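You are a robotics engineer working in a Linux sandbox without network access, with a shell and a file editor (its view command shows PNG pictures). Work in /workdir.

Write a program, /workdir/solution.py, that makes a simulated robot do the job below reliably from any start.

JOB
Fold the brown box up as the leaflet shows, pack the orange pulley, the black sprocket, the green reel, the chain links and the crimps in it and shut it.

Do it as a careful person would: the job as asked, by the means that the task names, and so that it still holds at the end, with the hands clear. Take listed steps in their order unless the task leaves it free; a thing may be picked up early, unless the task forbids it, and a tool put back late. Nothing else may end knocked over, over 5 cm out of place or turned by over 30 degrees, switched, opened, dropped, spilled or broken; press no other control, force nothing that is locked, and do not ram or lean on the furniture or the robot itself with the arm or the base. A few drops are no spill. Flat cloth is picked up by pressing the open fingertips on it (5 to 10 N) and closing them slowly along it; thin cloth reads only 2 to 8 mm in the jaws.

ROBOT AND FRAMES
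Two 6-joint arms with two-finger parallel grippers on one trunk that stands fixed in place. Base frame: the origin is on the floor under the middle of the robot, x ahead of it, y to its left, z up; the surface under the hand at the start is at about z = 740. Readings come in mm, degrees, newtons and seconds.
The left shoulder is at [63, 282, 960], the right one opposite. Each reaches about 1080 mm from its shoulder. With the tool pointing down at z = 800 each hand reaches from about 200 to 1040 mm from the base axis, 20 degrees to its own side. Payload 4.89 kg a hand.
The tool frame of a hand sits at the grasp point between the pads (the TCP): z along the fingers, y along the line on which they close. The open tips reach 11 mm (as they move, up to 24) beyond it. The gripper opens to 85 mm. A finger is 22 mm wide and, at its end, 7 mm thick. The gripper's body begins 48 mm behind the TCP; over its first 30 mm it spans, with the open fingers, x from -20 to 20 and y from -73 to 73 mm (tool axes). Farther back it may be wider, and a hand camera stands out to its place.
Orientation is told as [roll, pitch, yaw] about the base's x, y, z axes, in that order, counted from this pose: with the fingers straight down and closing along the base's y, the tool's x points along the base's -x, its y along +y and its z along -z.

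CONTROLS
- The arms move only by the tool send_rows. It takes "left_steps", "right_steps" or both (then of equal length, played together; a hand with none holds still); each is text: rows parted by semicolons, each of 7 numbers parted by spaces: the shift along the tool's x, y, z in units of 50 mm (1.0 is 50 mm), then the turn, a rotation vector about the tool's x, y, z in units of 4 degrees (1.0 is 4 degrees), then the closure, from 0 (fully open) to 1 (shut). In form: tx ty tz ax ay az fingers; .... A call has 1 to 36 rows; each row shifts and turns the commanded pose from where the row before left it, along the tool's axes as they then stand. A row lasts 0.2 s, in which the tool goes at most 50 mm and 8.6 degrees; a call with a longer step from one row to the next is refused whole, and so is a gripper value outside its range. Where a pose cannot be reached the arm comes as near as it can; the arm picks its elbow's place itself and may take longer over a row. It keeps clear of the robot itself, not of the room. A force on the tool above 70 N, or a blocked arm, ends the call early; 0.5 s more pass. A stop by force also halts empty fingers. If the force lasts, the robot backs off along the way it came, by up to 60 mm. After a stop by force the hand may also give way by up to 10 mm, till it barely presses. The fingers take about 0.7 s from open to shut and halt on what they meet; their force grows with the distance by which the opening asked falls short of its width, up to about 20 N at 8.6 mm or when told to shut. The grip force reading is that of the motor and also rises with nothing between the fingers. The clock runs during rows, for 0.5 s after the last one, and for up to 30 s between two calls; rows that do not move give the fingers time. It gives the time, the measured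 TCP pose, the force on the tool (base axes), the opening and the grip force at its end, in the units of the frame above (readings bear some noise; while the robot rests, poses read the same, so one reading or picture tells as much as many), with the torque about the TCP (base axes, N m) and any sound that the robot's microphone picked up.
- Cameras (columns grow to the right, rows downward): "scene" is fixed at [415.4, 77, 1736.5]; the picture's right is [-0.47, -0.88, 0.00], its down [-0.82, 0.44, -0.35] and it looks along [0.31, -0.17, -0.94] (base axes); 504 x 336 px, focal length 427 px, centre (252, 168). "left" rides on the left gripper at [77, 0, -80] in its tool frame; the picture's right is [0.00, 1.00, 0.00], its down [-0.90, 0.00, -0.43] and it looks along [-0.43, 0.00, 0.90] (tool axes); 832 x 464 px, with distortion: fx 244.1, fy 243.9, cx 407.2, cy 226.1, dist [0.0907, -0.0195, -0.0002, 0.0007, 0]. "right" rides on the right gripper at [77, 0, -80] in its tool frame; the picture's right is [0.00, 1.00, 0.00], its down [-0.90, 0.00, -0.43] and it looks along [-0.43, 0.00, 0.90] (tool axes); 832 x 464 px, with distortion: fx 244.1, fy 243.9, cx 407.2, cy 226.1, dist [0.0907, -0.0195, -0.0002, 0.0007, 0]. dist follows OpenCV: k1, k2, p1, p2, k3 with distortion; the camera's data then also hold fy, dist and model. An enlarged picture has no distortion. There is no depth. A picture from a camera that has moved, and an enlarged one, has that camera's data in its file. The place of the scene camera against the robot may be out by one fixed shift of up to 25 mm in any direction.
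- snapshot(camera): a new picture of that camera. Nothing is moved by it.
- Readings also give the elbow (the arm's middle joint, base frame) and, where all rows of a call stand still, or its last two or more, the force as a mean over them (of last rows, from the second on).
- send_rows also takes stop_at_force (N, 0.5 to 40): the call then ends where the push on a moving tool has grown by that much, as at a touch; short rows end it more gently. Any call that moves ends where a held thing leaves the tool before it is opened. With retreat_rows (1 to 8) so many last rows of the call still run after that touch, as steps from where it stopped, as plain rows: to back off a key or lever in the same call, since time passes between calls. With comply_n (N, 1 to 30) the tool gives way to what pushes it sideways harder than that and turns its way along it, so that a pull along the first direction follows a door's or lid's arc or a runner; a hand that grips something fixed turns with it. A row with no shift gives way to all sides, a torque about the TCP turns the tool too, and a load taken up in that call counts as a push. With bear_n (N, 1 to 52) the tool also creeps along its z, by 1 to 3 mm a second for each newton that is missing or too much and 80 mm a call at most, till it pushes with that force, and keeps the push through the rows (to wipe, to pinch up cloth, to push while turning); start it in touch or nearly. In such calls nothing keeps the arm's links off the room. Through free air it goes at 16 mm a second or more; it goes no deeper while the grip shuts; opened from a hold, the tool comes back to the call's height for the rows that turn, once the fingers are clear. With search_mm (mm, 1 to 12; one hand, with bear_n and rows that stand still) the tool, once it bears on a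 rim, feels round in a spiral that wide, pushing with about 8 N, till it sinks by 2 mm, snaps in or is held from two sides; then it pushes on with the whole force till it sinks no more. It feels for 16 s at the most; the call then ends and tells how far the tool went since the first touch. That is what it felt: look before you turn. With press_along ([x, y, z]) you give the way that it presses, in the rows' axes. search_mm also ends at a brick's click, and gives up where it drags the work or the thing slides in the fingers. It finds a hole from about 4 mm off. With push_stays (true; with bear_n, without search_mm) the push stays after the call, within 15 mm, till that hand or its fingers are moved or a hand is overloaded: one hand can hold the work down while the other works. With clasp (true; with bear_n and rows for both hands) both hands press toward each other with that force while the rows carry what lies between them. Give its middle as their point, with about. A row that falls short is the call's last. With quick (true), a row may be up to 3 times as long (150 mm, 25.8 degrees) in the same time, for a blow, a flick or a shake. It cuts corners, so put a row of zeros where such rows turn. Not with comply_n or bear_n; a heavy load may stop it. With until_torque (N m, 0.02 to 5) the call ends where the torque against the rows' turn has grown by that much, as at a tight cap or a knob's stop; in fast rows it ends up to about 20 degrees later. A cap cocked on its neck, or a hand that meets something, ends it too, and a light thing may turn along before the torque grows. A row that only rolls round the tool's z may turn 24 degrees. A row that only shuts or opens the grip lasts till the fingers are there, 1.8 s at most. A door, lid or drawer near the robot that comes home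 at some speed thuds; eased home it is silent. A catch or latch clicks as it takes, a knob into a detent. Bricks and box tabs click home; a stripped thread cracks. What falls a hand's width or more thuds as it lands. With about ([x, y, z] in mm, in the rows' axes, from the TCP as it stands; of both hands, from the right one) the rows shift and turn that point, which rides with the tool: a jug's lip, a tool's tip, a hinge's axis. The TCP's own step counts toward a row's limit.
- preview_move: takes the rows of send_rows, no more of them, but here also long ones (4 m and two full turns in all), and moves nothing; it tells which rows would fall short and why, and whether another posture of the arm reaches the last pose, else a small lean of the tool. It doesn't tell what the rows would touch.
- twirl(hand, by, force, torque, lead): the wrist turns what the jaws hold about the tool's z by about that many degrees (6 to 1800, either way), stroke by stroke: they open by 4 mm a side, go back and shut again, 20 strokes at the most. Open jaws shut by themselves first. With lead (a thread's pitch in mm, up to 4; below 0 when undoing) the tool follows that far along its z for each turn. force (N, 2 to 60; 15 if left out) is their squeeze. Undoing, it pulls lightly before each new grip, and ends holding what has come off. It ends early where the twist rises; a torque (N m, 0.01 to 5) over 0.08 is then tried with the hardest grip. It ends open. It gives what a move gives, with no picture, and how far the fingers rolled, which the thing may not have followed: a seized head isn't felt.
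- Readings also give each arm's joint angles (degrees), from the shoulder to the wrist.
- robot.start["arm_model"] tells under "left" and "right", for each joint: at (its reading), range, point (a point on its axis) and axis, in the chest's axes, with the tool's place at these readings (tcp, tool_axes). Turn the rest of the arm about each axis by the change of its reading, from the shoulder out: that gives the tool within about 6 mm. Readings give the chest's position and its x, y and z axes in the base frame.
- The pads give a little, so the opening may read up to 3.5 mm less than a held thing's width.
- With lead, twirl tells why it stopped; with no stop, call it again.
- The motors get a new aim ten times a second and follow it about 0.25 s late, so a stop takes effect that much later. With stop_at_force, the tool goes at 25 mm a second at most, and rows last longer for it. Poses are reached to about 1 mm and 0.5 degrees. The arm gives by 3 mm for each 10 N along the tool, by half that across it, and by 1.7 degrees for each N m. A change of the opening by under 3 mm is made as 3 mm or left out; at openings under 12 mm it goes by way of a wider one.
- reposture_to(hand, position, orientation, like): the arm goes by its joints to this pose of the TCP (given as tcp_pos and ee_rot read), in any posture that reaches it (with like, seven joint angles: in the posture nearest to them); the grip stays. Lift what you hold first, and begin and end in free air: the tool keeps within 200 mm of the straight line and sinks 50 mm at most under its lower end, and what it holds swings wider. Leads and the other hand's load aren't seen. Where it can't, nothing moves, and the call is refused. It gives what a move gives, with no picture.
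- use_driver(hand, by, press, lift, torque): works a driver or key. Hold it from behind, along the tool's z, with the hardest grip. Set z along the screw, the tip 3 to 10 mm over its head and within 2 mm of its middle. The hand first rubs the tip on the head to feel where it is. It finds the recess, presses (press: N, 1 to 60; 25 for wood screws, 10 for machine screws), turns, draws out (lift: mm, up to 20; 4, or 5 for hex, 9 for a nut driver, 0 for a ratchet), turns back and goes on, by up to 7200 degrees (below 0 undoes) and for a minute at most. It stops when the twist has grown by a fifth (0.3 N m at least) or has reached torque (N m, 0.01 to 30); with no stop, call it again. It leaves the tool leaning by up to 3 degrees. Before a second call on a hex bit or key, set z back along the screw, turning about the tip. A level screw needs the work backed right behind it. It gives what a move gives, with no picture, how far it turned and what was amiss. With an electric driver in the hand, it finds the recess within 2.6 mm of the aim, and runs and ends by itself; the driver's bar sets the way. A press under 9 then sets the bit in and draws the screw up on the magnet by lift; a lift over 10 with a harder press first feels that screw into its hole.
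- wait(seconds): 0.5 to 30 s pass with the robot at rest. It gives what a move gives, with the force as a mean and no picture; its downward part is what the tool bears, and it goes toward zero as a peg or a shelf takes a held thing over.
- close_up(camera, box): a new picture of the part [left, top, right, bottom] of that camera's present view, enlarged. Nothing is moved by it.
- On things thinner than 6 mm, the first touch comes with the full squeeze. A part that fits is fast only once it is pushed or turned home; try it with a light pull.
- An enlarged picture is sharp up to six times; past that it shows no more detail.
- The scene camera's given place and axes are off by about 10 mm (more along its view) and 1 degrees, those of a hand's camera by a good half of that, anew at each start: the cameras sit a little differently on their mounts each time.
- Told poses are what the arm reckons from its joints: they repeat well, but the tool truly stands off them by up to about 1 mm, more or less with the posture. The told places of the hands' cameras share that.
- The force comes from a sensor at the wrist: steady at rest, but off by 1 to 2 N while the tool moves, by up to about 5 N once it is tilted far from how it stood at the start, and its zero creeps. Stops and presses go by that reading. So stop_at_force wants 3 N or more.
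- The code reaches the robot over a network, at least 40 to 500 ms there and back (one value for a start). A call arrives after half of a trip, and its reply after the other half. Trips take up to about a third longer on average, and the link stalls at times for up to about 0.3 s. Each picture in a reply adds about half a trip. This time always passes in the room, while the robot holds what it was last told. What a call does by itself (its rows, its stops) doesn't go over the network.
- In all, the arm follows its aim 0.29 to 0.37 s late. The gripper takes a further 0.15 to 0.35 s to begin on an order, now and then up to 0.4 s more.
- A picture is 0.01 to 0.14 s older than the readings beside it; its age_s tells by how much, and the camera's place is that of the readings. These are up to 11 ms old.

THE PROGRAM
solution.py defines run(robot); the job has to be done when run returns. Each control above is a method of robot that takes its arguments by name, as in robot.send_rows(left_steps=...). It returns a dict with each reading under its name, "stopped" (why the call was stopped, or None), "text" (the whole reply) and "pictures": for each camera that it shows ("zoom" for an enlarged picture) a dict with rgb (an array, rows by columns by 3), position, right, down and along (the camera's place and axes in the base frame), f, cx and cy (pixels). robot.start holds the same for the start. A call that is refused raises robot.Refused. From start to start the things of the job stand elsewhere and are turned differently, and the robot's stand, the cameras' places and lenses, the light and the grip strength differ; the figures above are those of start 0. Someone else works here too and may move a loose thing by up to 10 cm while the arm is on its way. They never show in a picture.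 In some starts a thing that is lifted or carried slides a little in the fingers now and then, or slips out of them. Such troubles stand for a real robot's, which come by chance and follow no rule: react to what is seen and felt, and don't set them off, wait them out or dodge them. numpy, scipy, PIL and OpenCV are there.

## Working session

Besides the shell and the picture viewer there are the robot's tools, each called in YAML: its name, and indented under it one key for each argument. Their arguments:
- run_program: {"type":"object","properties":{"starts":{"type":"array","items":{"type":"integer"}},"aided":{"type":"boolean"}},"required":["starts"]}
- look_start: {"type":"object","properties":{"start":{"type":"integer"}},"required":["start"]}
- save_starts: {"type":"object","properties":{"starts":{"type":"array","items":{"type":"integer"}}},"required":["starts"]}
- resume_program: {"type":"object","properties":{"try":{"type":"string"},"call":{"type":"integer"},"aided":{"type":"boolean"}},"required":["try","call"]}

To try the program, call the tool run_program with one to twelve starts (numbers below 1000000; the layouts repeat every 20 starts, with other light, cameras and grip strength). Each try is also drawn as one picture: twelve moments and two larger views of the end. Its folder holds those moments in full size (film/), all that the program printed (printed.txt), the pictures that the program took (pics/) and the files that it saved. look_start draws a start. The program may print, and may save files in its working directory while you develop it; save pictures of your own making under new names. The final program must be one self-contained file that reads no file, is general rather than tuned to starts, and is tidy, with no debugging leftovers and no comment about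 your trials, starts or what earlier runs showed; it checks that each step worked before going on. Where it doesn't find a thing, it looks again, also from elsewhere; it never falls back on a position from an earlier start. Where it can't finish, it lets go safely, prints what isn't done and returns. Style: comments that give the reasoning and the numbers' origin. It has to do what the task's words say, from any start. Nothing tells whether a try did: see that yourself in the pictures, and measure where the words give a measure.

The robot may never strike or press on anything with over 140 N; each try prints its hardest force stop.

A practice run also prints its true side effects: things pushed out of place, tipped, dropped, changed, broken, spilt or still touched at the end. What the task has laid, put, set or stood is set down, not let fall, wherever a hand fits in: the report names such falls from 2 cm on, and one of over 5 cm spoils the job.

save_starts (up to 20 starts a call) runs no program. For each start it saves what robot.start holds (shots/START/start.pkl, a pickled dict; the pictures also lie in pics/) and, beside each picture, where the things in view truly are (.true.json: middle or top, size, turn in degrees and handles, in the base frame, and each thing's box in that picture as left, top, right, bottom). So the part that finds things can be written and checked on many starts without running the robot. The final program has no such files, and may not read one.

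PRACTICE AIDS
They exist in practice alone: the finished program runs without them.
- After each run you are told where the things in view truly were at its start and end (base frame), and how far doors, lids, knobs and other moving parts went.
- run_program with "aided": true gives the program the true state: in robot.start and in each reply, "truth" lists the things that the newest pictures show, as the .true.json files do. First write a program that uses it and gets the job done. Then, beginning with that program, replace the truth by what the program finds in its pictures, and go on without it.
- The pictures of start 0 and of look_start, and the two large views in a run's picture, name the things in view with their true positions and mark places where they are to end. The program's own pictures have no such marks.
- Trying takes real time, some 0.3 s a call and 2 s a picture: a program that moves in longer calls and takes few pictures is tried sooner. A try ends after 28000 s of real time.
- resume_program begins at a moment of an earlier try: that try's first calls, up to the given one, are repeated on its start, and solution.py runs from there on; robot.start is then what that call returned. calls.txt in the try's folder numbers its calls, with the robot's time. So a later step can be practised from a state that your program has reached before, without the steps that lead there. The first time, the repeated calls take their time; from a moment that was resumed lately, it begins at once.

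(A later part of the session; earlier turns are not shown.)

```bash
cd /workdir; cat src/a_geometry.py src/b_blank.py src/d_hands.py src/g_run.py
```

```text
import re

import cv2
import numpy as np
from scipy.optimize import least_squares
from scipy.spatial.transform import Rotation

LEFT, RIGHT = 'left', 'right'
TABLE_Z = 740.0                 # given with the task; checked by touch before any fold
UP = np.array([0.0, 0.0, 1.0])


class Stuck(Exception):
    """A step did not work, and trying it again did not help."""


# ---------------------------------------------------------------- geometry

def sind(angle):
    return np.sin(np.radians(angle))


def cosd(angle):
    return np.cos(np.radians(angle))


def heading(azimuth):
    return np.array([cosd(azimuth), sind(azimuth), 0.0])


def turn(axis, angle):
    """Rotation matrix: `angle` degrees about the unit vector `axis`."""
    return Rotation.from_rotvec(np.radians(angle) * np.asarray(axis, float)).as_matrix()


def wrap(angle, period=360.0):
    return (angle + period / 2) % period - period / 2


FINGERS_DOWN = np.diag([-1.0, 1.0, -1.0])       # the tool's axes at roll = pitch = yaw = 0


def tool(spin=0.0, lean=0.0, toward=0.0):
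    """Tool axes: fingers down, spun about the vertical, the body then leant toward an azimuth.

    Spin 0 closes along y with the camera on the -x side; spin 90 closes along x.
    """
    return turn(heading(toward + 90), lean) @ turn(UP, spin) @ FINGERS_DOWN


def tip_reach(width):
    """How far the finger tips stand beyond the TCP: 11 mm open, 24 mm shut.

    The fingers swing on 57.5 mm links, which stand 37 mm outward when open.
    """
    return np.sqrt(57.5 ** 2 - (37 - (85.4 - width) / 2) ** 2) - 33


FINGER_WIDTH, FINGER_THICKNESS = 22.0, 7.5
KNUCKLE = 13.0                  # from pad face to the finger's back, from 6 mm above the tip on


def corner_drop(axes, width=0.0):
    """Height of the middle of the finger tips over their lowest corner."""
    return FINGER_WIDTH / 2 * abs(axes[2, 0]) + (width / 2 + FINGER_THICKNESS) * abs(axes[2, 1])


class Frame:
    """A frame that lies on the table, at (x, y) and turned by yaw."""

    def __init__(self, x=0.0, y=0.0, yaw=0.0):
        self.pose = np.array([x, y, yaw], float)
        self.origin = np.array([x, y, TABLE_Z])
        self.axes = turn(UP, yaw)

    def to_base(self, points):
        return np.asarray(points, float) @ self.axes.T + self.origin

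    def from_base(self, points):
        return (np.asarray(points, float) - self.origin) @ self.axes


TABLE = Frame()


# ---------------------------------------------------------------- the blank
# The box's frame has its origin under the middle of the base, v toward the front wall and u
# across. Sizes are in mm, measured on the flat blank with the hand cameras. The card is 3 mm
# thick and hinges in its middle plane.

CARD = 3.0
SIDE_U, WALL_V, EAR_V = 89.0, 81.5, 78.5        # creases of the sides, end walls and ears
WING_U, LID_V, FLAP_V = 85.0, -130.3, -283.0    # creases of the wings, the lid and its flap
RIDGE_V, INNER_V, INNER_END = 130.4, 136.5, 182.4
SIDE_HEIGHT, WING_HEIGHT, FLAP_HEIGHT = 48.0, 39.3, 39.0
RIDGE_Z = 52.0                                  # top of the rolled front wall
SIDES = {'near': -1, 'far': 1}                  # sign of u


def rectangle(u0, u1, v0, v1):
    return [(u0, v0), (u1, v0), (u1, v1), (u0, v1)]


def symmetric(half):
    return half + [(-u, v) for u, v in reversed(half)]


class Panel:
    """A flat piece of the blank: its outline, and the crease that ties it to its parent."""

    def __init__(self, outline, parent=None, crease=(0, 0), outward=(0, 1)):
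        self.outline = np.array(outline, float)
        self.parent = parent
        self.crease = np.array([crease[0], crease[1], CARD / 2])
        self.axis = np.array([outward[1], -outward[0], 0.0])
        # Points every 5 mm along the edges, clear of the corners, and the edges' directions.
        points, tangents = [], []
        for a, b in zip(self.outline, np.roll(self.outline, -1, axis=0)):
            length = np.linalg.norm(b - a)
            count = int((length - 2) // 5)
            for offset in (np.arange(count) - (count - 1) / 2) * 5:
                points.append((a + b) / 2 + (b - a) * offset / length)
                tangents.append((b - a) / length)
        self.edge = np.c_[points, np.full(len(points), CARD / 2)]
        self.tangent = np.c_[tangents, np.zeros(len(points))]


def make_panels():
    """The blank's panels, each after its parent."""
    panels = {
        'base': Panel(rectangle(-SIDE_U, SIDE_U, -WALL_V, WALL_V)),
        'front wall': Panel(rectangle(-90.5, 90.5, WALL_V, RIDGE_V), 'base', (0, WALL_V)),
        'ridge': Panel(rectangle(-86, 86, RIDGE_V, INNER_V), 'front wall', (0, RIDGE_V)),
        'inner wall': Panel(symmetric([(86, INNER_V), (83, INNER_END), (66, INNER_END), (64, 185.4),
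                                       (33, 185.4), (31, INNER_END)]), 'ridge', (0, INNER_V)),
        'back wall': Panel(rectangle(-SIDE_U, SIDE_U, LID_V, -WALL_V), 'base', (0, -WALL_V), (0, -1)),
        'lid': Panel(rectangle(-WING_U, WING_U, FLAP_V, LID_V), 'back wall', (0, LID_V), (0, -1)),
        'flap': Panel(symmetric([(80, FLAP_V), (68, FLAP_V - FLAP_HEIGHT)]), 'lid', (0, FLAP_V), (0, -1)),
    }
    for name, s in SIDES.items():
        def mirrored(outline):
            return [(s * u, v) for u, v in outline]
        panels[name + ' side'] = Panel(
            mirrored(rectangle(SIDE_U, SIDE_U + SIDE_HEIGHT, -EAR_V, EAR_V)), 'base', (s * SIDE_U, 0), (s, 0))
        panels[name + ' front ear'] = Panel(
            mirrored([(91.5, EAR_V), (135, EAR_V), (135, 118), (124.5, 137.3), (91.5, 137.3)]),
            name + ' side', (0, EAR_V))
        panels[name + ' back ear'] = Panel(
            mirrored([(92.3, -134), (125, -134), (135, -115), (135, -EAR_V), (92.3, -EAR_V)]),
            name + ' side', (0, -EAR_V), (0, -1))
        panels[name + ' wing'] = Panel(
            mirrored([(WING_U, -275.5), (124.3, -260.5), (124.3, -180), (117, -165), (108, -152), (101, -144),
                      (93, -138.8), (WING_U, -137.3)]), 'lid', (s * WING_U, 0), (s, 0))
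    return panels


PANELS = make_panels()


def folded(angles, frame=None):
    """For each panel, the rotation and shift from the flat blank to where it stands.

    Creases left out of `angles` are flat. The result is in the base frame if `frame` is given.
    """
    places = {'base': (frame.axes, frame.origin) if frame else (np.eye(3), np.zeros(3))}
    for name, panel in PANELS.items():
        if panel.parent:
            rotation, shift = places[panel.parent]
            if angles.get(name):
                fold = turn(panel.axis, angles[name])
                rotation, shift = rotation @ fold, rotation @ (panel.crease - fold @ panel.crease) + shift
            places[name] = rotation, shift
    return places


def slab(name, places):
    """The corners of a panel's two faces."""
    rotation, shift = places[name]
    outline = PANELS[name].outline
    return [np.c_[outline, np.full(len(outline), z)] @ rotation.T + shift for z in (0.0, CARD)]


# ---------------------------------------------------------------- moving the hands

class Pose:
    """Where the middle of the finger tips is to be, the tool's axes and the opening.

    What is left out stays as it was.
    """

    def __init__(self, tip=None, axes=None, width=None):
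        self.tip = None if tip is None else np.array(tip, float)
        self.axes, self.width = axes, width

    def after(self, other):
        return Pose(*(old if new is None else new for new, old in zip(vars(self).values(), vars(other).values())))


class Hands:
    """Both arms. Poses and forces are given in `frame`, which follows the box."""

    def __init__(self, robot):
        self.robot = robot
        self.reading = robot.start
        self.frame = TABLE
        self.aim = {hand: self.tcp(hand) for hand in (LEFT, RIGHT)}
        self.width = {hand: min(85.0, self.opening(hand)) for hand in (LEFT, RIGHT)}
        self.zero = {hand: np.zeros(3) for hand in (LEFT, RIGHT)}
        self.bearing = set()
        self.clicks = 0

    def call(self, control, **arguments):
        self.reading = getattr(self.robot, control)(**arguments)
        for heard in re.findall(r'heard:(.*)', self.reading['text']):
            self.clicks += heard.count('click')
        return self.reading

    def wait(self, seconds):
        self.call('wait', seconds=seconds)

    def tcp(self, hand):
        angles = self.reading[hand + '_ee_rot']
        return (np.array(self.reading[hand + '_tcp_pos'], float),
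                Rotation.from_euler('xyz', angles, degrees=True).as_matrix() @ FINGERS_DOWN)

    def opening(self, hand):
        return float(self.reading[hand + '_width'])

    def as_pose(self, tcp, width):
        position, axes = tcp
        return Pose(self.frame.from_base(position + axes[:, 2] * tip_reach(width)), self.frame.axes.T @ axes, width)

    def pose(self, hand):
        return self.as_pose(self.tcp(hand), self.opening(hand))

    def aimed(self, hand):
        return self.as_pose(self.aim[hand], self.width[hand])

    def force(self, hand):
        """The push on the tool, counted from where it last stood free."""
        return (np.array(self.reading[hand + '_wrist_force'], float) - self.zero[hand]) @ self.frame.axes

    def as_row(self, pose):
        axes = self.frame.axes @ pose.axes
        return self.frame.to_base(pose.tip) - axes[:, 2] * tip_reach(pose.width), axes, pose.width

    def steps(self, hand, path, step, swing):
        """The path cut into rows: places and axes of the TCP, with their openings."""
        rows, here = [], self.aimed(hand)
        for goal in path:
            goal = goal.after(here)
            twist = Rotation.from_matrix(here.axes.T @ goal.axes).as_rotvec()
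            count = max(1.0, np.linalg.norm(goal.tip - here.tip) / step, np.degrees(np.linalg.norm(twist)) / swing)
            count = int(np.ceil(count - 1e-6))
            for part in np.arange(1, count + 1) / count:
                rows.append(self.as_row(Pose(here.tip + (goal.tip - here.tip) * part,
                                             here.axes @ Rotation.from_rotvec(twist * part).as_matrix(),
                                             here.width + (goal.width - here.width) * part)))
            here = goal
        return rows

    def as_text(self, hand, rows):
        """The rows as send_rows takes them. The hand's aim moves on to the last."""
        text = []
        for position, axes, width in rows:
            last_position, last_axes = self.aim[hand]
            twist = np.degrees(Rotation.from_matrix(last_axes.T @ axes).as_rotvec())
            numbers = [*(position - last_position) @ last_axes / 50, *twist / 4, np.clip(1 - width / 85, 0, 1)]
            text.append(' '.join('%.5f' % number for number in numbers))
            self.aim[hand], self.width[hand] = (position, axes), width
        return ';'.join(text)

    def move(self, hand, *path, step=35.0, swing=8.0, carrying=False, **options):
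        """Moves through the poses, at most `step` mm and `swing` degrees a row.

        Gives True if the move ended at a touch that was asked for, or at the loss of what is carried.
        """
        rows = self.steps(hand, path, step, swing)
        while rows:
            stopped = self.call('send_rows', **{hand + '_steps': self.as_text(hand, rows[:36])}, **options)['stopped']
            if not stopped:
                rows = rows[36:]
                continue
            row = re.search(r'row (\d+)', stopped)
            done = min(int(row.group(1)) if row else 36, len(rows))
            self.aim[hand], self.width[hand] = self.tcp(hand), rows[done - 1][2]
            if 'left the tool' in stopped and not carrying:
                # Card that slides between the fingers is taken for a thing let slip.
                rows = rows[max(1, min(done, len(rows)) - 1):]
            elif 'left the tool' in stopped or 'stop_at_force' in options:
                return True
            else:
                raise Stuck('the %s hand was stopped (%s)' % (hand, stopped))
        return False

    def go(self, hand, *path, **options):
        """Moves through free air and comes to rest; takes the aim and the force's zero from there."""
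        stopped = self.move(hand, *path, Pose(), Pose(), **options)
        self.aim[hand] = self.tcp(hand)
        self.zero[hand] = np.array(self.reading[hand + '_wrist_force'], float)
        return stopped

    def shift(self, hand, offset, width=None, **options):
        self.go(hand, Pose(self.aimed(hand).tip + offset, width=width), **options)

    def bear(self, hand, force):
        """Presses straight down from just above a surface, and keeps pressing while the other hand works."""
        down = self.aim[hand][1].T @ -UP
        self.bearing.add(hand)
        for _ in range(3):
            self.move(hand, *[Pose()] * 14, bear_n=force, push_stays=True, press_along=[float(d) for d in down])
            self.aim[hand] = self.tcp(hand)
            if self.force(hand)[2] > 0.7 * force:
                return
        raise Stuck('the %s hand found nothing to press on' % hand)

    def let_up(self, hand, height=15.0):
        """Ends a press. The arm gives by up to 27 mm under it, which has to be taken back first."""
        self.aim[hand] = self.tcp(hand)
        self.shift(hand, UP * (height + 25), step=10)
        self.bearing.discard(hand)


def run(robot):
    job = Job(robot)
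    steps = job.steps()
    try:
        while steps:
            steps[0]()
            steps.pop(0)
    except (Stuck, robot.Refused) as trouble:
        print('Stopped: %s. Not done: %s.' % (trouble, ', '.join(s.__name__.replace('_', ' ') for s in steps)))
    else:
        print('The box is folded, packed and shut.')
```

```bash
cd /workdir; cat src/c_vision.py; cat dev/dbg.py dev/build.py dev/dry.py dev/vt.py
```

```text
# ---------------------------------------------------------------- seeing the box
# Things are told apart by the logs of colour ratios, which shadows leave alone, counted from the
# green table's own values in the same picture:
#               red / green     red / blue
#     floor        +0.16           +0.1
#     card      +0.2 to +0.6    +0.3 to +0.9     (the more where card lights card)

class View:
    """A hand camera's picture without distortion, and where the camera stood."""

    def __init__(self, hand, picture, mount):
        self.hand = hand
        self.focal = np.array([picture['f'], picture.get('fy', picture['f'])])
        self.centre = np.array([picture['cx'], picture['cy']])
        matrix = np.diag([*self.focal, 1.0])
        matrix[:2, 2] = self.centre
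        self.rgb = cv2.undistort(picture['rgb'].astype(np.float32), matrix,
                                 np.array(picture.get('dist', np.zeros(5)), float))
        self.told_position = np.array(picture['position'], float)
        self.told_axes = np.array([picture['right'], picture['down'], picture['along']], float)
        self.set_mount(mount)

        self.smooth = cv2.GaussianBlur(self.rgb, (0, 0), 0.9) + 4      # + 4: black has no hue
        self.light = self.smooth.max(axis=2)
        red, warm = (np.log(self.smooth[..., 0] / self.smooth[..., k]) for k in (1, 2))
        greenish = (red < -0.04) & (warm > red + 0.03) & (self.light > 50)
        self.red = red - (np.median(red[greenish]) if greenish.sum() > 1000 else -0.13)
        self.warm = warm - (np.median(warm[greenish]) if greenish.sum() > 1000 else 0.05)
        self.table = (abs(self.red) < 0.085) & (abs(self.warm) < 0.15) & (self.light > 30)
        self.card = (self.red > 0.13) & (self.red < 0.7) & (self.warm > 0.22) & (self.light > 40)
        self.backdrop = self.table | (self.warm < 0.18) & (self.light > 55)

    def set_mount(self, mount):
        """Corrects the told place by the mount's error: a shift (mm) and a turn (degrees)."""
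        self.position = self.told_position + mount[:3] @ self.told_axes
        self.axes = Rotation.from_rotvec(np.radians(mount[3:])).as_matrix() @ self.told_axes

    def project(self, points):
        local = (points - self.position) @ self.axes.T
        return local[..., :2] / np.maximum(local[..., 2:], 10.0) * self.focal + self.centre

    def on_plane(self, pixels, z):
        """Where the rays of these pixels meet the level plane at height z."""
        pixels = np.asarray(pixels, float)
        rays = np.concatenate([(pixels - self.centre) / self.focal, np.ones(pixels.shape[:-1] + (1,))], -1)
        rays = rays @ self.axes
        return self.position + rays * (z - self.position[2]) / np.minimum(rays[..., 2:], -0.05)

    @staticmethod
    def lookup(image, pixels):
        """The image's nearest values; zero outside it."""
        column, row = np.moveaxis(np.round(pixels).astype(int), -1, 0)
        inside = (column >= 0) & (column < image.shape[1]) & (row >= 0) & (row < image.shape[0])
        return image[np.where(inside, row, 0), np.where(inside, column, 0)] * inside

    def paint(self, polygons):
        """A mask of the picture, set where any of these polygons (base frame) would show."""
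        mask = np.zeros(self.red.shape, np.uint8)
        for polygon in polygons:
            corners = np.clip(self.project(polygon), -2e4, 2e4)
            cv2.fillPoly(mask, [np.round(corners * 16).astype(np.int32)], 1, shift=4)
        return mask


class Outline:
    """Points of the box that should lie on its outline in a view, and where that is seen to run."""

    def __init__(self, view, places):
        self.view = view
        covered = view.paint([face for name in PANELS for face in slab(name, places)])
        names, points, normals = [], [], []
        for index, (name, panel) in enumerate(PANELS.items()):
            rotation, shift = places[name]
            middle = panel.edge @ rotation.T + shift
            pixel = view.project(middle)
            along = view.project(middle + panel.tangent @ rotation.T) - pixel
            across = along[:, ::-1] * [1, -1] / np.maximum(np.linalg.norm(along, axis=1, keepdims=True), 1e-6)
            thickness = view.project(middle + rotation[:, 2]) - pixel
            for normal in (across, -across):
                # Of the edge's two faces, the one that stands farther out draws the outline.
                point = panel.edge + np.outer(np.sign((thickness * normal).sum(1)), UP * CARD / 2)
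                rim = view.project(point @ rotation.T + shift)
                free = view.lookup(view.light, rim) > 5
                for distance in (2.5, 4.5):
                    free &= view.lookup(covered, rim + distance * normal) == 0
                names.append(np.full(free.sum(), index))
                points.append(point[free])
                normals.append(normal[free])
        self.panel, self.point, self.normal = map(np.concatenate, (names, points, normals))
        self.found = np.zeros(len(self.panel), bool)
        self.seen = np.zeros((len(self.panel), 2))

    def placed(self, places):
        rotations, shifts = (np.array(part)[self.panel] for part in zip(*places.values()))
        return np.einsum('nij,nj->ni', rotations, self.point) + shifts

    def match(self, places, reach):
        """Seeks across the outline, `reach` pixels each way, for the nearest step off the card."""
        if not len(self.panel):
            return
        view, rim = self.view, self.view.project(self.placed(places))
        steps = np.arange(-reach - 3, reach + 3.1, 0.5)
        pixels = (rim[:, None] + steps[:, None] * self.normal[:, None]).astype(np.float32)
        colour = cv2.remap(view.smooth, pixels[..., 0], pixels[..., 1], cv2.INTER_LINEAR,
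                           borderMode=cv2.BORDER_REPLICATE)
        warm = np.log(colour[..., 0] / colour[..., 2])
        # The step lies where the colour is an even mix of those 2.5 pixels to either side.
        count = len(steps) - 11
        inner, here, after, outer = (slice(k, k + count) for k in (0, 5, 6, 11))
        mix = colour[:, inner] + colour[:, outer]
        level = np.log(mix[..., 0] / mix[..., 2])
        before, behind = warm[:, here] - level, warm[:, after] - level
        step = (view.lookup(view.card, pixels[:, inner]) & view.lookup(view.backdrop, pixels[:, outer])
                & (before >= -0.004) & (behind < 0.004) & (before > behind))
        offset = steps[here] + 0.5 * before / np.maximum(before - behind, 1e-6)
        best = np.argmin(np.where(step, abs(offset), np.inf), axis=1)
        rows = np.arange(len(best))
        self.found = step[rows, best]
        self.seen = rim + np.where(self.found, offset[rows, best], 0)[:, None] * self.normal

    def errors(self, places):
        return ((self.view.project(self.placed(places)) - self.seen) * self.normal).sum(1)[self.found]

    def tally(self, places):
        """How many points agree with the picture, and how many have bare table on their card side."""
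        inside = self.view.project(self.placed(places)) - 3.5 * self.normal
        return int((abs(self.errors(places)) < 1.5).sum()), int(self.view.lookup(self.view.table, inside).sum())


def search_box(view, frame, angles, shift, swing):
    """Tries all places within `shift` mm and `swing` degrees; gives the one that suits the view best."""
    places = folded(angles, frame)
    outline = Outline(view, places)
    if len(outline.panel) < 20:
        return frame
    pick = slice(None, None, max(1, len(outline.panel) // 120))
    rim = outline.placed(places)[pick]
    outward = outline.normal[pick] @ view.axes[:2]
    outward -= np.outer(outward[:, 2], np.ones(3)) * (rim - view.position) / (rim - view.position)[:, 2:]
    outward /= np.linalg.norm(outward, axis=1, keepdims=True)
    evidence = view.card.astype(np.float32) - view.table
    best = frame.pose
    for step, shift, swing in ((10.0, shift, swing), (3.0, 12.0, 4.0)):
        probes = [frame.from_base(rim + side * step * outward) for side in (-1, 1)]
        grid = np.mgrid[-shift:shift + 1:step, -shift:shift + 1:step].reshape(2, -1).T + best[:2]
        offsets = np.c_[grid, np.zeros(len(grid))][:, None]
        scores = []
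        for yaw in best[2] + np.arange(-swing, swing + 0.1, step / 3):
            inside, outside = (view.lookup(evidence, view.project(Frame(0, 0, yaw).to_base(p) + offsets))
                               for p in probes)
            score = (inside - outside).sum(1)
            scores.append((score.max(), *grid[score.argmax()], yaw))
        best = np.array(max(scores)[1:])
    return Frame(*best)


def search_crease(view, frame, angles, name, board):
    """Tries all angles of one crease; gives the one that covers most card and least backdrop.

    Of angles that the view cannot tell apart, it is the one nearest to what is expected.
    """
    evidence = (view.card * 1.0 - view.backdrop) * (1 - view.paint([board.corners]))
    scores = {}
    for angle in range(0, 111, 5):
        places = folded({**angles, name: angle}, frame)
        covered = view.paint([face for panel in PANELS for face in slab(panel, places)])
        scores[angle] = evidence[covered > 0].sum() - 3 * abs(angle - angles[name])
    return max(scores, key=scores.get)


class Fit:
    """Fits the box's outline to views: its place, its loose creases and, if asked, the camera mounts.

    `doubts` tells for each loose crease how far, in degrees, it may be off the given angle.
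    """

    def __init__(self, views, frame, angles, doubts, mounts=None):
        hands = list(mounts or ())
        start = np.concatenate([frame.pose, [angles.get(name, 0.0) for name in doubts]]
                               + [mounts[hand] for hand in hands])
        # The mounts are off by about 5 mm and 0.5 degrees, as the task says.
        spread = np.concatenate([[30, 30, 10], list(doubts.values())] + [[5, 5, 5, 0.6, 0.6, 0.6]] * len(hands))

        def adopt(values):
            self.frame = Frame(*values[:3])
            self.angles = {**angles, **dict(zip(doubts, values[3:]))}
            self.mounts = dict(zip(hands, values[3 + len(doubts):].reshape(-1, 6)))
            for view in views:
                if view.hand in self.mounts:
                    view.set_mount(self.mounts[view.hand])
            return folded(self.angles, self.frame)

        def residuals(values, outlines, tolerance):
            places = adopt(values)
            errors = np.concatenate([outline.errors(places) for outline in outlines])
            # Errors along one edge go together, so a point counts as good to only two pixels;
            # those beyond the tolerance count ever less.
            soft = np.sign(errors) * tolerance * np.sqrt(np.log1p((errors / tolerance) ** 2))
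            return np.concatenate([soft / 2, (values - start) / spread])

        values = start
        for reach in (16, 8, 4, 3):
            places = adopt(values)
            outlines = [Outline(view, places) for view in views]
            for outline in outlines:
                outline.match(places, reach)
            result = least_squares(residuals, values, args=(outlines, reach / 4), x_scale=spread, max_nfev=12)
            values = result.x
        places = adopt(values)
        self.outlines = outlines
        self.tallies = [outline.tally(places) for outline in outlines]
        self.sigma = np.sqrt(np.diag(np.linalg.inv(result.jac.T @ result.jac)))
        self.doubts = dict(zip(doubts, self.sigma[3:]))

    def sound(self):
        """True if every view bears the fit out, and together they fix the box's place."""
        return (all(agree >= 30 and deny <= 0.1 * agree for agree, deny in self.tallies)
                and max(self.sigma[:2]) < 2.0 and self.sigma[2] < 0.9)


class Board:
    """The board that the parts lie on."""

    SIZE, HEIGHT = np.array([250.0, 150.0]), 10.0

    def __init__(self, frame):
        self.frame = frame
        length, width = self.SIZE / 2
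        self.corners = frame.to_base([(u, v, self.HEIGHT) for u, v in rectangle(-length, length, -width, width)])
        self.near_y = self.corners[:, 1].min()

    def carries(self, point):
        return bool((abs(self.frame.from_base(point)[:2]) < self.SIZE / 2).all())


def map_table(views, frame):
    """From views of the flat blank: the x of the table's front edge, and the board."""
    cell = 2.0
    x, y = np.mgrid[300:1100:cell, -600:500:cell]

    def votes(z, evidence):
        points = np.stack([x, y, np.full_like(x, z)], -1)
        total = np.zeros(x.shape)
        for view in views:
            ahead = (points - view.position) @ view.axes[2] > 50
            total += view.lookup(evidence(view), view.project(points)) * ahead
        return total

    # The table begins where, coming from the robot, most of the floor is behind and green ahead.
    green = votes(TABLE_Z, lambda view: view.table * 2.0 - (view.light > 50))
    blank = np.zeros(x.shape, np.uint8)
    for name in PANELS:
        corners = (slab(name, folded({}, frame))[0][:, :2] - (x[0, 0], y[0, 0])) / cell
        cv2.fillPoly(blank, [np.round(corners[:, ::-1]).astype(np.int32)], 1)
    blank = cv2.dilate(blank, np.ones((7, 7))) > 0
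    near = (abs(y - frame.pose[1] - 50) < 350) & (x < frame.pose[0]) & ~blank
    edge = x[np.argmin(np.cumsum((np.sign(green) * near).sum(1))), 0] + cell / 2

    # The board has the card's colour; the duster is far more yellow.
    wood = votes(TABLE_Z + Board.HEIGHT, lambda view: (view.card & (view.warm < 0.7)) * 1.0 - view.table) > 0
    wood &= ~blank & (x > edge + 20) & (y > frame.pose[1])
    wood = cv2.morphologyEx(wood.astype(np.uint8), cv2.MORPH_OPEN, np.ones((3, 3)))
    for contour in cv2.findContours(wood, cv2.RETR_EXTERNAL, cv2.CHAIN_APPROX_SIMPLE)[0]:
        (column, row), size, angle = cv2.minAreaRect(contour)
        if np.allclose(np.sort(size) * cell, np.sort(Board.SIZE), atol=30):
            yaw = wrap(-angle + 90 * (size[0] > size[1]), 180)
            return edge, Board(Frame(x[0, 0] + row * cell, y[0, 0] + column * cell, yaw))
    return edge, None


# ======================= DEBUG (dev only)
import pickle as _pk, time as _time, traceback as _tb
np.set_printoptions(precision=1,suppress=True,linewidth=250)
TN={'front wall':'front wall','wall top':'ridge','inner wall':'inner wall','back wall':'back wall','lid':'lid','lid flap':'flap'}
for _a,_b in (('left','far'),('right','near')):
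    for _c,_d in (('side','side'),('front ear','front ear'),('back ear','back ear'),('lid wing','wing')): TN[_a+' '+_c]=_b+' '+_d
def _ab(n): return ''.join(w[0] for w in n.split()) if ' ' in n else n
def true_pose(truths):
    T={t['name']:t for t in truths}; ang={TN[k[10:]]:t['now'] for k,t in T.items() if 'now' in t and k[10:] in TN}
    M={'':(0,0),' left side':(89,0),' right side':(-89,0),' back wall':(0,-81.5),' front wall':(0,81.5)}
    if abs(ang.get('back wall',9))<1: M[' lid']=(0,-130.3)
    if abs(ang.get('back wall',9))<1 and abs(ang.get('lid',9))<1: M.update({' lid flap':(0,-283)})
    A=[];B=[]
    for k,m in M.items():
        t=T.get('brown box'+k)
        if t: A.append(m); B.append(t.get('pivot',t['centre'])[:2])
    if len(A)<2: return None,ang
    A=np.array(A,float);B=np.array(B); a=A-A.mean(0); c=B-B.mean(0)
    yaw=np.degrees(np.arctan2((a[:,0]*c[:,1]-a[:,1]*c[:,0]).sum(),(a*c).sum()))
    o=B.mean(0)-turn(UP,yaw)[:2,:2]@A.mean(0); return np.r_[o,yaw],ang
class Proxy:
    def __init__(s,r): s.r=r; s.start=r.start; s.Refused=r.Refused; s.n=CALL0; s.t=0; s.truth=r.start.get('truth',[]); s.log=[]; s.trace=open('trace.txt','w'); s.job=None; s.seen={}; s.seen2={}
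    def __getattr__(s,k):
        f=getattr(s.r,k)
        def g(**kw):
            r=f(**kw); s.n+=1; s.t=r.get('time',s.t)
            where=' '.join('%s:%d'%(f.name,f.lineno) for f in _tb.extract_stack() if 'solution' in f.filename and f.name not in('g','run','call','_run','w','move','go','shift','wait'))
            if k in('snapshot','close_up'): s.truth=r.get('truth',[]); s.pic=r['pictures']
            else:
                h=None if 'left_steps' in kw and 'right_steps' in kw else 'left' if 'left_steps' in kw else 'right' if 'right_steps' in kw else None
                H=s.job.hands; old=H.reading; H.reading=r
                txt=' '.join('%s tip %s aim %s F %s w %.1f g %.0f'%(x[0],H.pose(x).tip,H.aimed(x).tip,H.force(x),H.opening(x),r[x+'_grasp_force']) for x in([h] if h else (LEFT,RIGHT))); H.reading=old
                ex=[l[:90] for l in r['text'].split('\n') if l and not l.startswith(('time','left_','right_','chest','left joints','right joints','stops so','truth'))]
                ta=true_pose(r.get('truth',[]))[1]; ch={n:a for n,a in ta.items() if abs(s.seen2.get(n,0)-a)>=1.5}; s.seen2.update(ch)
                s.trace.write('%d t%.0f %s | %s %s %s\n'%(s.n,s.t,' '.join(where.split()[-2:]),txt,' '.join('%s=%.0f'%(_ab(n),a) for n,a in ch.items()),[e[:60] for e in ex] or '')); s.trace.flush()
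                for l in ex:
                    if 'as much as was asked' not in l and 'changed by as' not in l: print('   >',s.n,where.split()[-2:],l)
            return r
        return g
def _state(job):
    d=dict(vars(job)); d.pop('robot'); h=d.pop('hands'); d['_h']={k:v for k,v in vars(h).items() if k not in('robot','reading')}
    def enc(v):
        if isinstance(v,Frame): return 'Frame(*%r)'%[float(x) for x in v.pose]
        if isinstance(v,Board): return 'Board(%s)'%enc(v.frame)
        if isinstance(v,np.ndarray): return 'np.array(%r)'%v.tolist()
        if isinstance(v,dict): return '{'+','.join('%r:%s'%(k,enc(x)) for k,x in v.items())+'}'
        if isinstance(v,tuple): return '('+''.join(enc(x)+',' for x in v)+')'
        if isinstance(v,list): return '['+''.join(enc(x)+',' for x in v)+']'
        if isinstance(v,np.generic): return repr(v.item())
        if hasattr(v,'__dict__'): return '_mk(%s,%s)'%(type(v).__name__,enc(vars(v)))
        return repr(v)
    return enc(d)
def _mk(c,d): o=c.__new__(c); o.__dict__.update(d); return o
def report(job,tag):
    P=job.robot; tp,ta=true_pose(P.truth)
    ch={n:a for n,a in ta.items() if abs(P.seen.get(n,0)-a)>=1.5 or abs(job.angles.get(n,0)-a)>6}; P.seen.update(ch)
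    print('  %d %s'%(P.n,tag),job.hands.frame.pose,'' if tp is None else 'err %s'%(job.hands.frame.pose-tp),' '.join('%s %.0f/%.0f'%(_ab(n),job.angles.get(n,0),a) for n,a in ch.items()) if ta else ' '.join('%s %.0f'%(_ab(n),job.angles[n]) for n in job.doubts))
_locate=Job.locate
def locate(self,hand,*a,**k):
    P=self.robot; pre=dict(frame=self.hands.frame.pose.copy(),angles=dict(self.angles),doubts=dict(self.doubts),mounts=dict(self.mounts))
    fit=_locate(self,hand,*a,**k)
    report(self,'%s %s%s'%(hand[0],fit.tallies[0],'' if fit.sound() else ' UNSOUND %s'%fit.sigma[:3]))
    P.log.append(dict(n=P.n,hand=hand,pic=P.pic[hand],truth=P.truth,**pre)); return fit
Job.locate=locate
_steps=Job.steps
def steps(self):
    P=self.robot; P.job=self; out=[]; todo=_steps(self); names=[s.__name__ for s in todo]
    if STATE:
        d=eval(STATE); vars(self.hands).update(d.pop('_h')); vars(self).update(d)
    todo=todo[names.index(FIRST or names[0]):names.index(LAST or names[-1])+1]
    for s in todo:
        def w(s=s):
            open('state_%s.txt'%s.__name__,'w').write('%d\n%s'%(P.n,_state(self)))
            print('== %s call %d t %.0f'%(s.__name__,P.n,P.t)); s()
        w.__name__=s.__name__; out.append(w)
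    nxt=names.index(todo[-1].__name__)+1
    if nxt<len(names):
        def end(): open('state_%s.txt'%names[nxt],'w').write('%d\n%s'%(P.n,_state(self))); print('== next %s call %d'%(names[nxt],P.n))
        out.append(end)
    return out
Job.steps=steps
_run=run
def run(robot):
    global CALL0,STATE,FIRST,LAST
    CALL0,STATE,FIRST,LAST=RESUME[min(RESUME,key=lambda t:abs(t-robot.start.get('time',0)))]
    P=Proxy(robot); t0=_time.process_time()
    try: _run(P)
    except Exception: print(_tb.format_exc()[-1500:])
    if P.truth:
        P.snapshot(camera='scene'); report(P.job,'end')
    print('calls',P.n,'t',P.t,'cpu %.0f'%(_time.process_time()-t0)); _pk.dump(P.log,open('log.pkl','wb')); print(' '*1500)
"""build.py [final] | [from=RUN:first[:last],...] [last=step] [extra=file]"""
import sys,glob
a=dict(x.split('=') if '=' in x else (x,1) for x in sys.argv[1:])
s=''.join(open(f).read() for f in sorted(glob.glob('/workdir/src/*.py')))
if 'final' not in a:
    res={0.0:(0,None,None,a.get('last'))}
    for f in a['from'].split(',') if 'from' in a else ():
        r,first,*last=f.split(':'); d=glob.glob('/workdir/runs/%s'%r) or glob.glob('/workdir/runs/%s*'%r); assert len(d)==1,d
        call,state=open('%s/state_%s.txt'%(d[0],first)).read().split('\n',1); print('resume',d[0].split('/')[-1],'call',call)
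        t=[float(l.split()[1]) for l in open(d[0]+'/calls.txt') if l.split()[0]==call][0]
        res[t]=(int(call),state,first,last[0] if last else a.get('last'))
    if 'extra' in a: s+='\n'+open(a['extra']).read()
    s+='\nRESUME=%r\n'%res+open('/workdir/dev/dbg.py').read()
open(a.get('out','/workdir/solution.py'),'w').write(s); compile(s,'s','exec')
"dry run: reach, hand-hand, hand-box clearance on free moves"
import sys,glob,traceback; sys.path.insert(0,'/workdir/dev')
import fake,kin
from scipy.spatial import cKDTree
src=''.join(open(f).read() for f in sorted(glob.glob('/workdir/src/*.py'))); open('/tmp/solution_dry.py','w').write(src)
exec(compile(src,'/tmp/solution_dry.py','exec'))
n=int(sys.argv[1]); F=fake.Fake(n); 
class OK:
    def sound(s): return True
Job.view=lambda s,h:None
Job.locate=lambda s,h,*a,**k:OK()
def sb(v,*a): return Frame(*F.box)
search_box=sb
class Fit:
    def __init__(s,v,f,a,d,m=None): s.frame=f; s.mounts=m; s.angles=a
    def sound(s): return True
map_table=lambda v,f:(531+F.dx,Board(Frame(750+F.dx,130+F.dy,0)))
class Big(np.ndarray):
    def __matmul__(s,o): return 99.
    def __getitem__(s,i): return Big1(99.)
class Big1(float):
    def __mul__(s,o): return 99.
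    def __gt__(s,o): return o!=30
Hands.force=lambda s,h:np.zeros(3).view(Big)
_bear=Hands.bear
def bear(s,h,f): _bear(s,h,f); s.clicks+=2
Hands.bear=bear
def surf(ang,frame):
    out=[];nm=[]; pl=folded(ang,frame)
    for n,P in PANELS.items():
        p=P.outline; g=np.mgrid[p[:,0].min():p[:,0].max()+1:4,p[:,1].min():p[:,1].max()+1:4].reshape(2,-1).T
        g=g[[cv2.pointPolygonTest(p.astype(np.float32),tuple(map(float,x)),True)>-0.5 for x in g]]
        R,t=pl[n]; out.append(np.c_[g,np.full(len(g),1.5)]@R.T+t); nm+=[n]*len(g)
    b=job.board
    if b: g=b.frame.to_base(np.mgrid[-125:126:10,-75:76:10,28:29].reshape(3,-1).T); out.append(g); nm+=['board']*len(g)
    return cKDTree(np.vstack(out)),nm
_go=Hands.go; _c={}
def go(s,hand,*path,**o):
    key=repr((job.angles,s.frame.pose))
    if key not in _c: _c[key]=surf(job.angles,s.frame)
    T,nm=_c[key]; rows=s.steps(hand,path,12,4); D=[]
    for p,R,w in rows: d,i=T.query(kin.cloud(p,R,w)[::2],distance_upper_bound=30); k=d.argmin(); D.append((d[k],nm[i[k]] if np.isfinite(d[k]) else ''))
    if D and min(D)[0]<10: k=D.index(min(D)); print('  ~~ box %.1f %s row %d/%d'%(*min(D),k+1,len(D)),[f'{f.name}:{f.lineno}' for f in traceback.extract_stack() if 'solution' in f.filename])
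    return _go(s,hand,*path,**o)
Hands.go=go
job=Job(F)
if len(sys.argv)>2: exec(open(sys.argv[2]).read())
for s in job.steps(): print(s.__name__,F.n,int(F.t)); s()
import pickle,sys,time,glob
for f in sorted(glob.glob('/workdir/src/[a-c]*.py')): exec(open(f).read())
np.set_printoptions(precision=2,suppress=True,linewidth=200)
TN={'front wall':'front wall','wall top':'ridge','inner wall':'inner wall','back wall':'back wall','lid':'lid','lid flap':'flap'}
for a,b in (('left','far'),('right','near')):
    for c,d in (('side','side'),('front ear','front ear'),('back ear','back ear'),('lid wing','wing')): TN[a+' '+c]=b+' '+d
def true_pose(truths):
    T={t['name']:t for t in truths}; ang={TN[k[10:]]:t['now'] for k,t in T.items() if 'now' in t}
    M={'':(0,0),' left side':(89,0),' right side':(-89,0),' back wall':(0,-81.5),' front wall':(0,81.5)}
    if abs(ang.get('back wall',9))<1: M[' lid']=(0,-130.3)
    if abs(ang.get('back wall',9))<1 and abs(ang.get('lid',9))<1: M.update({' lid flap':(0,-283)})
    A=[];B=[]
    for k,m in M.items():
        t=T.get('brown box'+k)
        if t: A.append(m); B.append(t.get('pivot',t['centre'])[:2])
    if len(A)<2: return None,ang
    A=np.array(A,float);B=np.array(B); a=A-A.mean(0); c=B-B.mean(0)
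    yaw=np.degrees(np.arctan2((a[:,0]*c[:,1]-a[:,1]*c[:,0]).sum(),(a*c).sum()))
    o=B.mean(0)-turn(UP,yaw)[:2,:2]@A.mean(0); return np.r_[o,yaw],ang
def draw(fit,k,scale=1):
    o=fit.outlines[k]; v=o.view; pl=folded(fit.angles,fit.frame)
    im=cv2.resize(np.clip(v.rgb,0,255).astype(np.uint8),None,fx=scale,fy=scale,interpolation=cv2.INTER_CUBIC)
    S=lambda p:np.round(((p+0.5)*scale-0.5)*16).astype(np.int32)
    for n in PANELS: cv2.polylines(im,[S(np.clip(v.project(np.mean(slab(n,pl),0)),-1e4,1e4))],True,(0,0,255),1,cv2.LINE_AA,4)
    e=np.zeros(len(o.found)); e[o.found]=o.errors(pl)
    for p,f,x in zip(v.project(o.placed(pl)),o.found,e): cv2.circle(im,tuple(map(int,S(p))),24,(255,0,255) if not f else (255,255,0) if abs(x)<1.5 else (255,0,0),-1,cv2.LINE_AA,4)
    return im[...,::-1]
```

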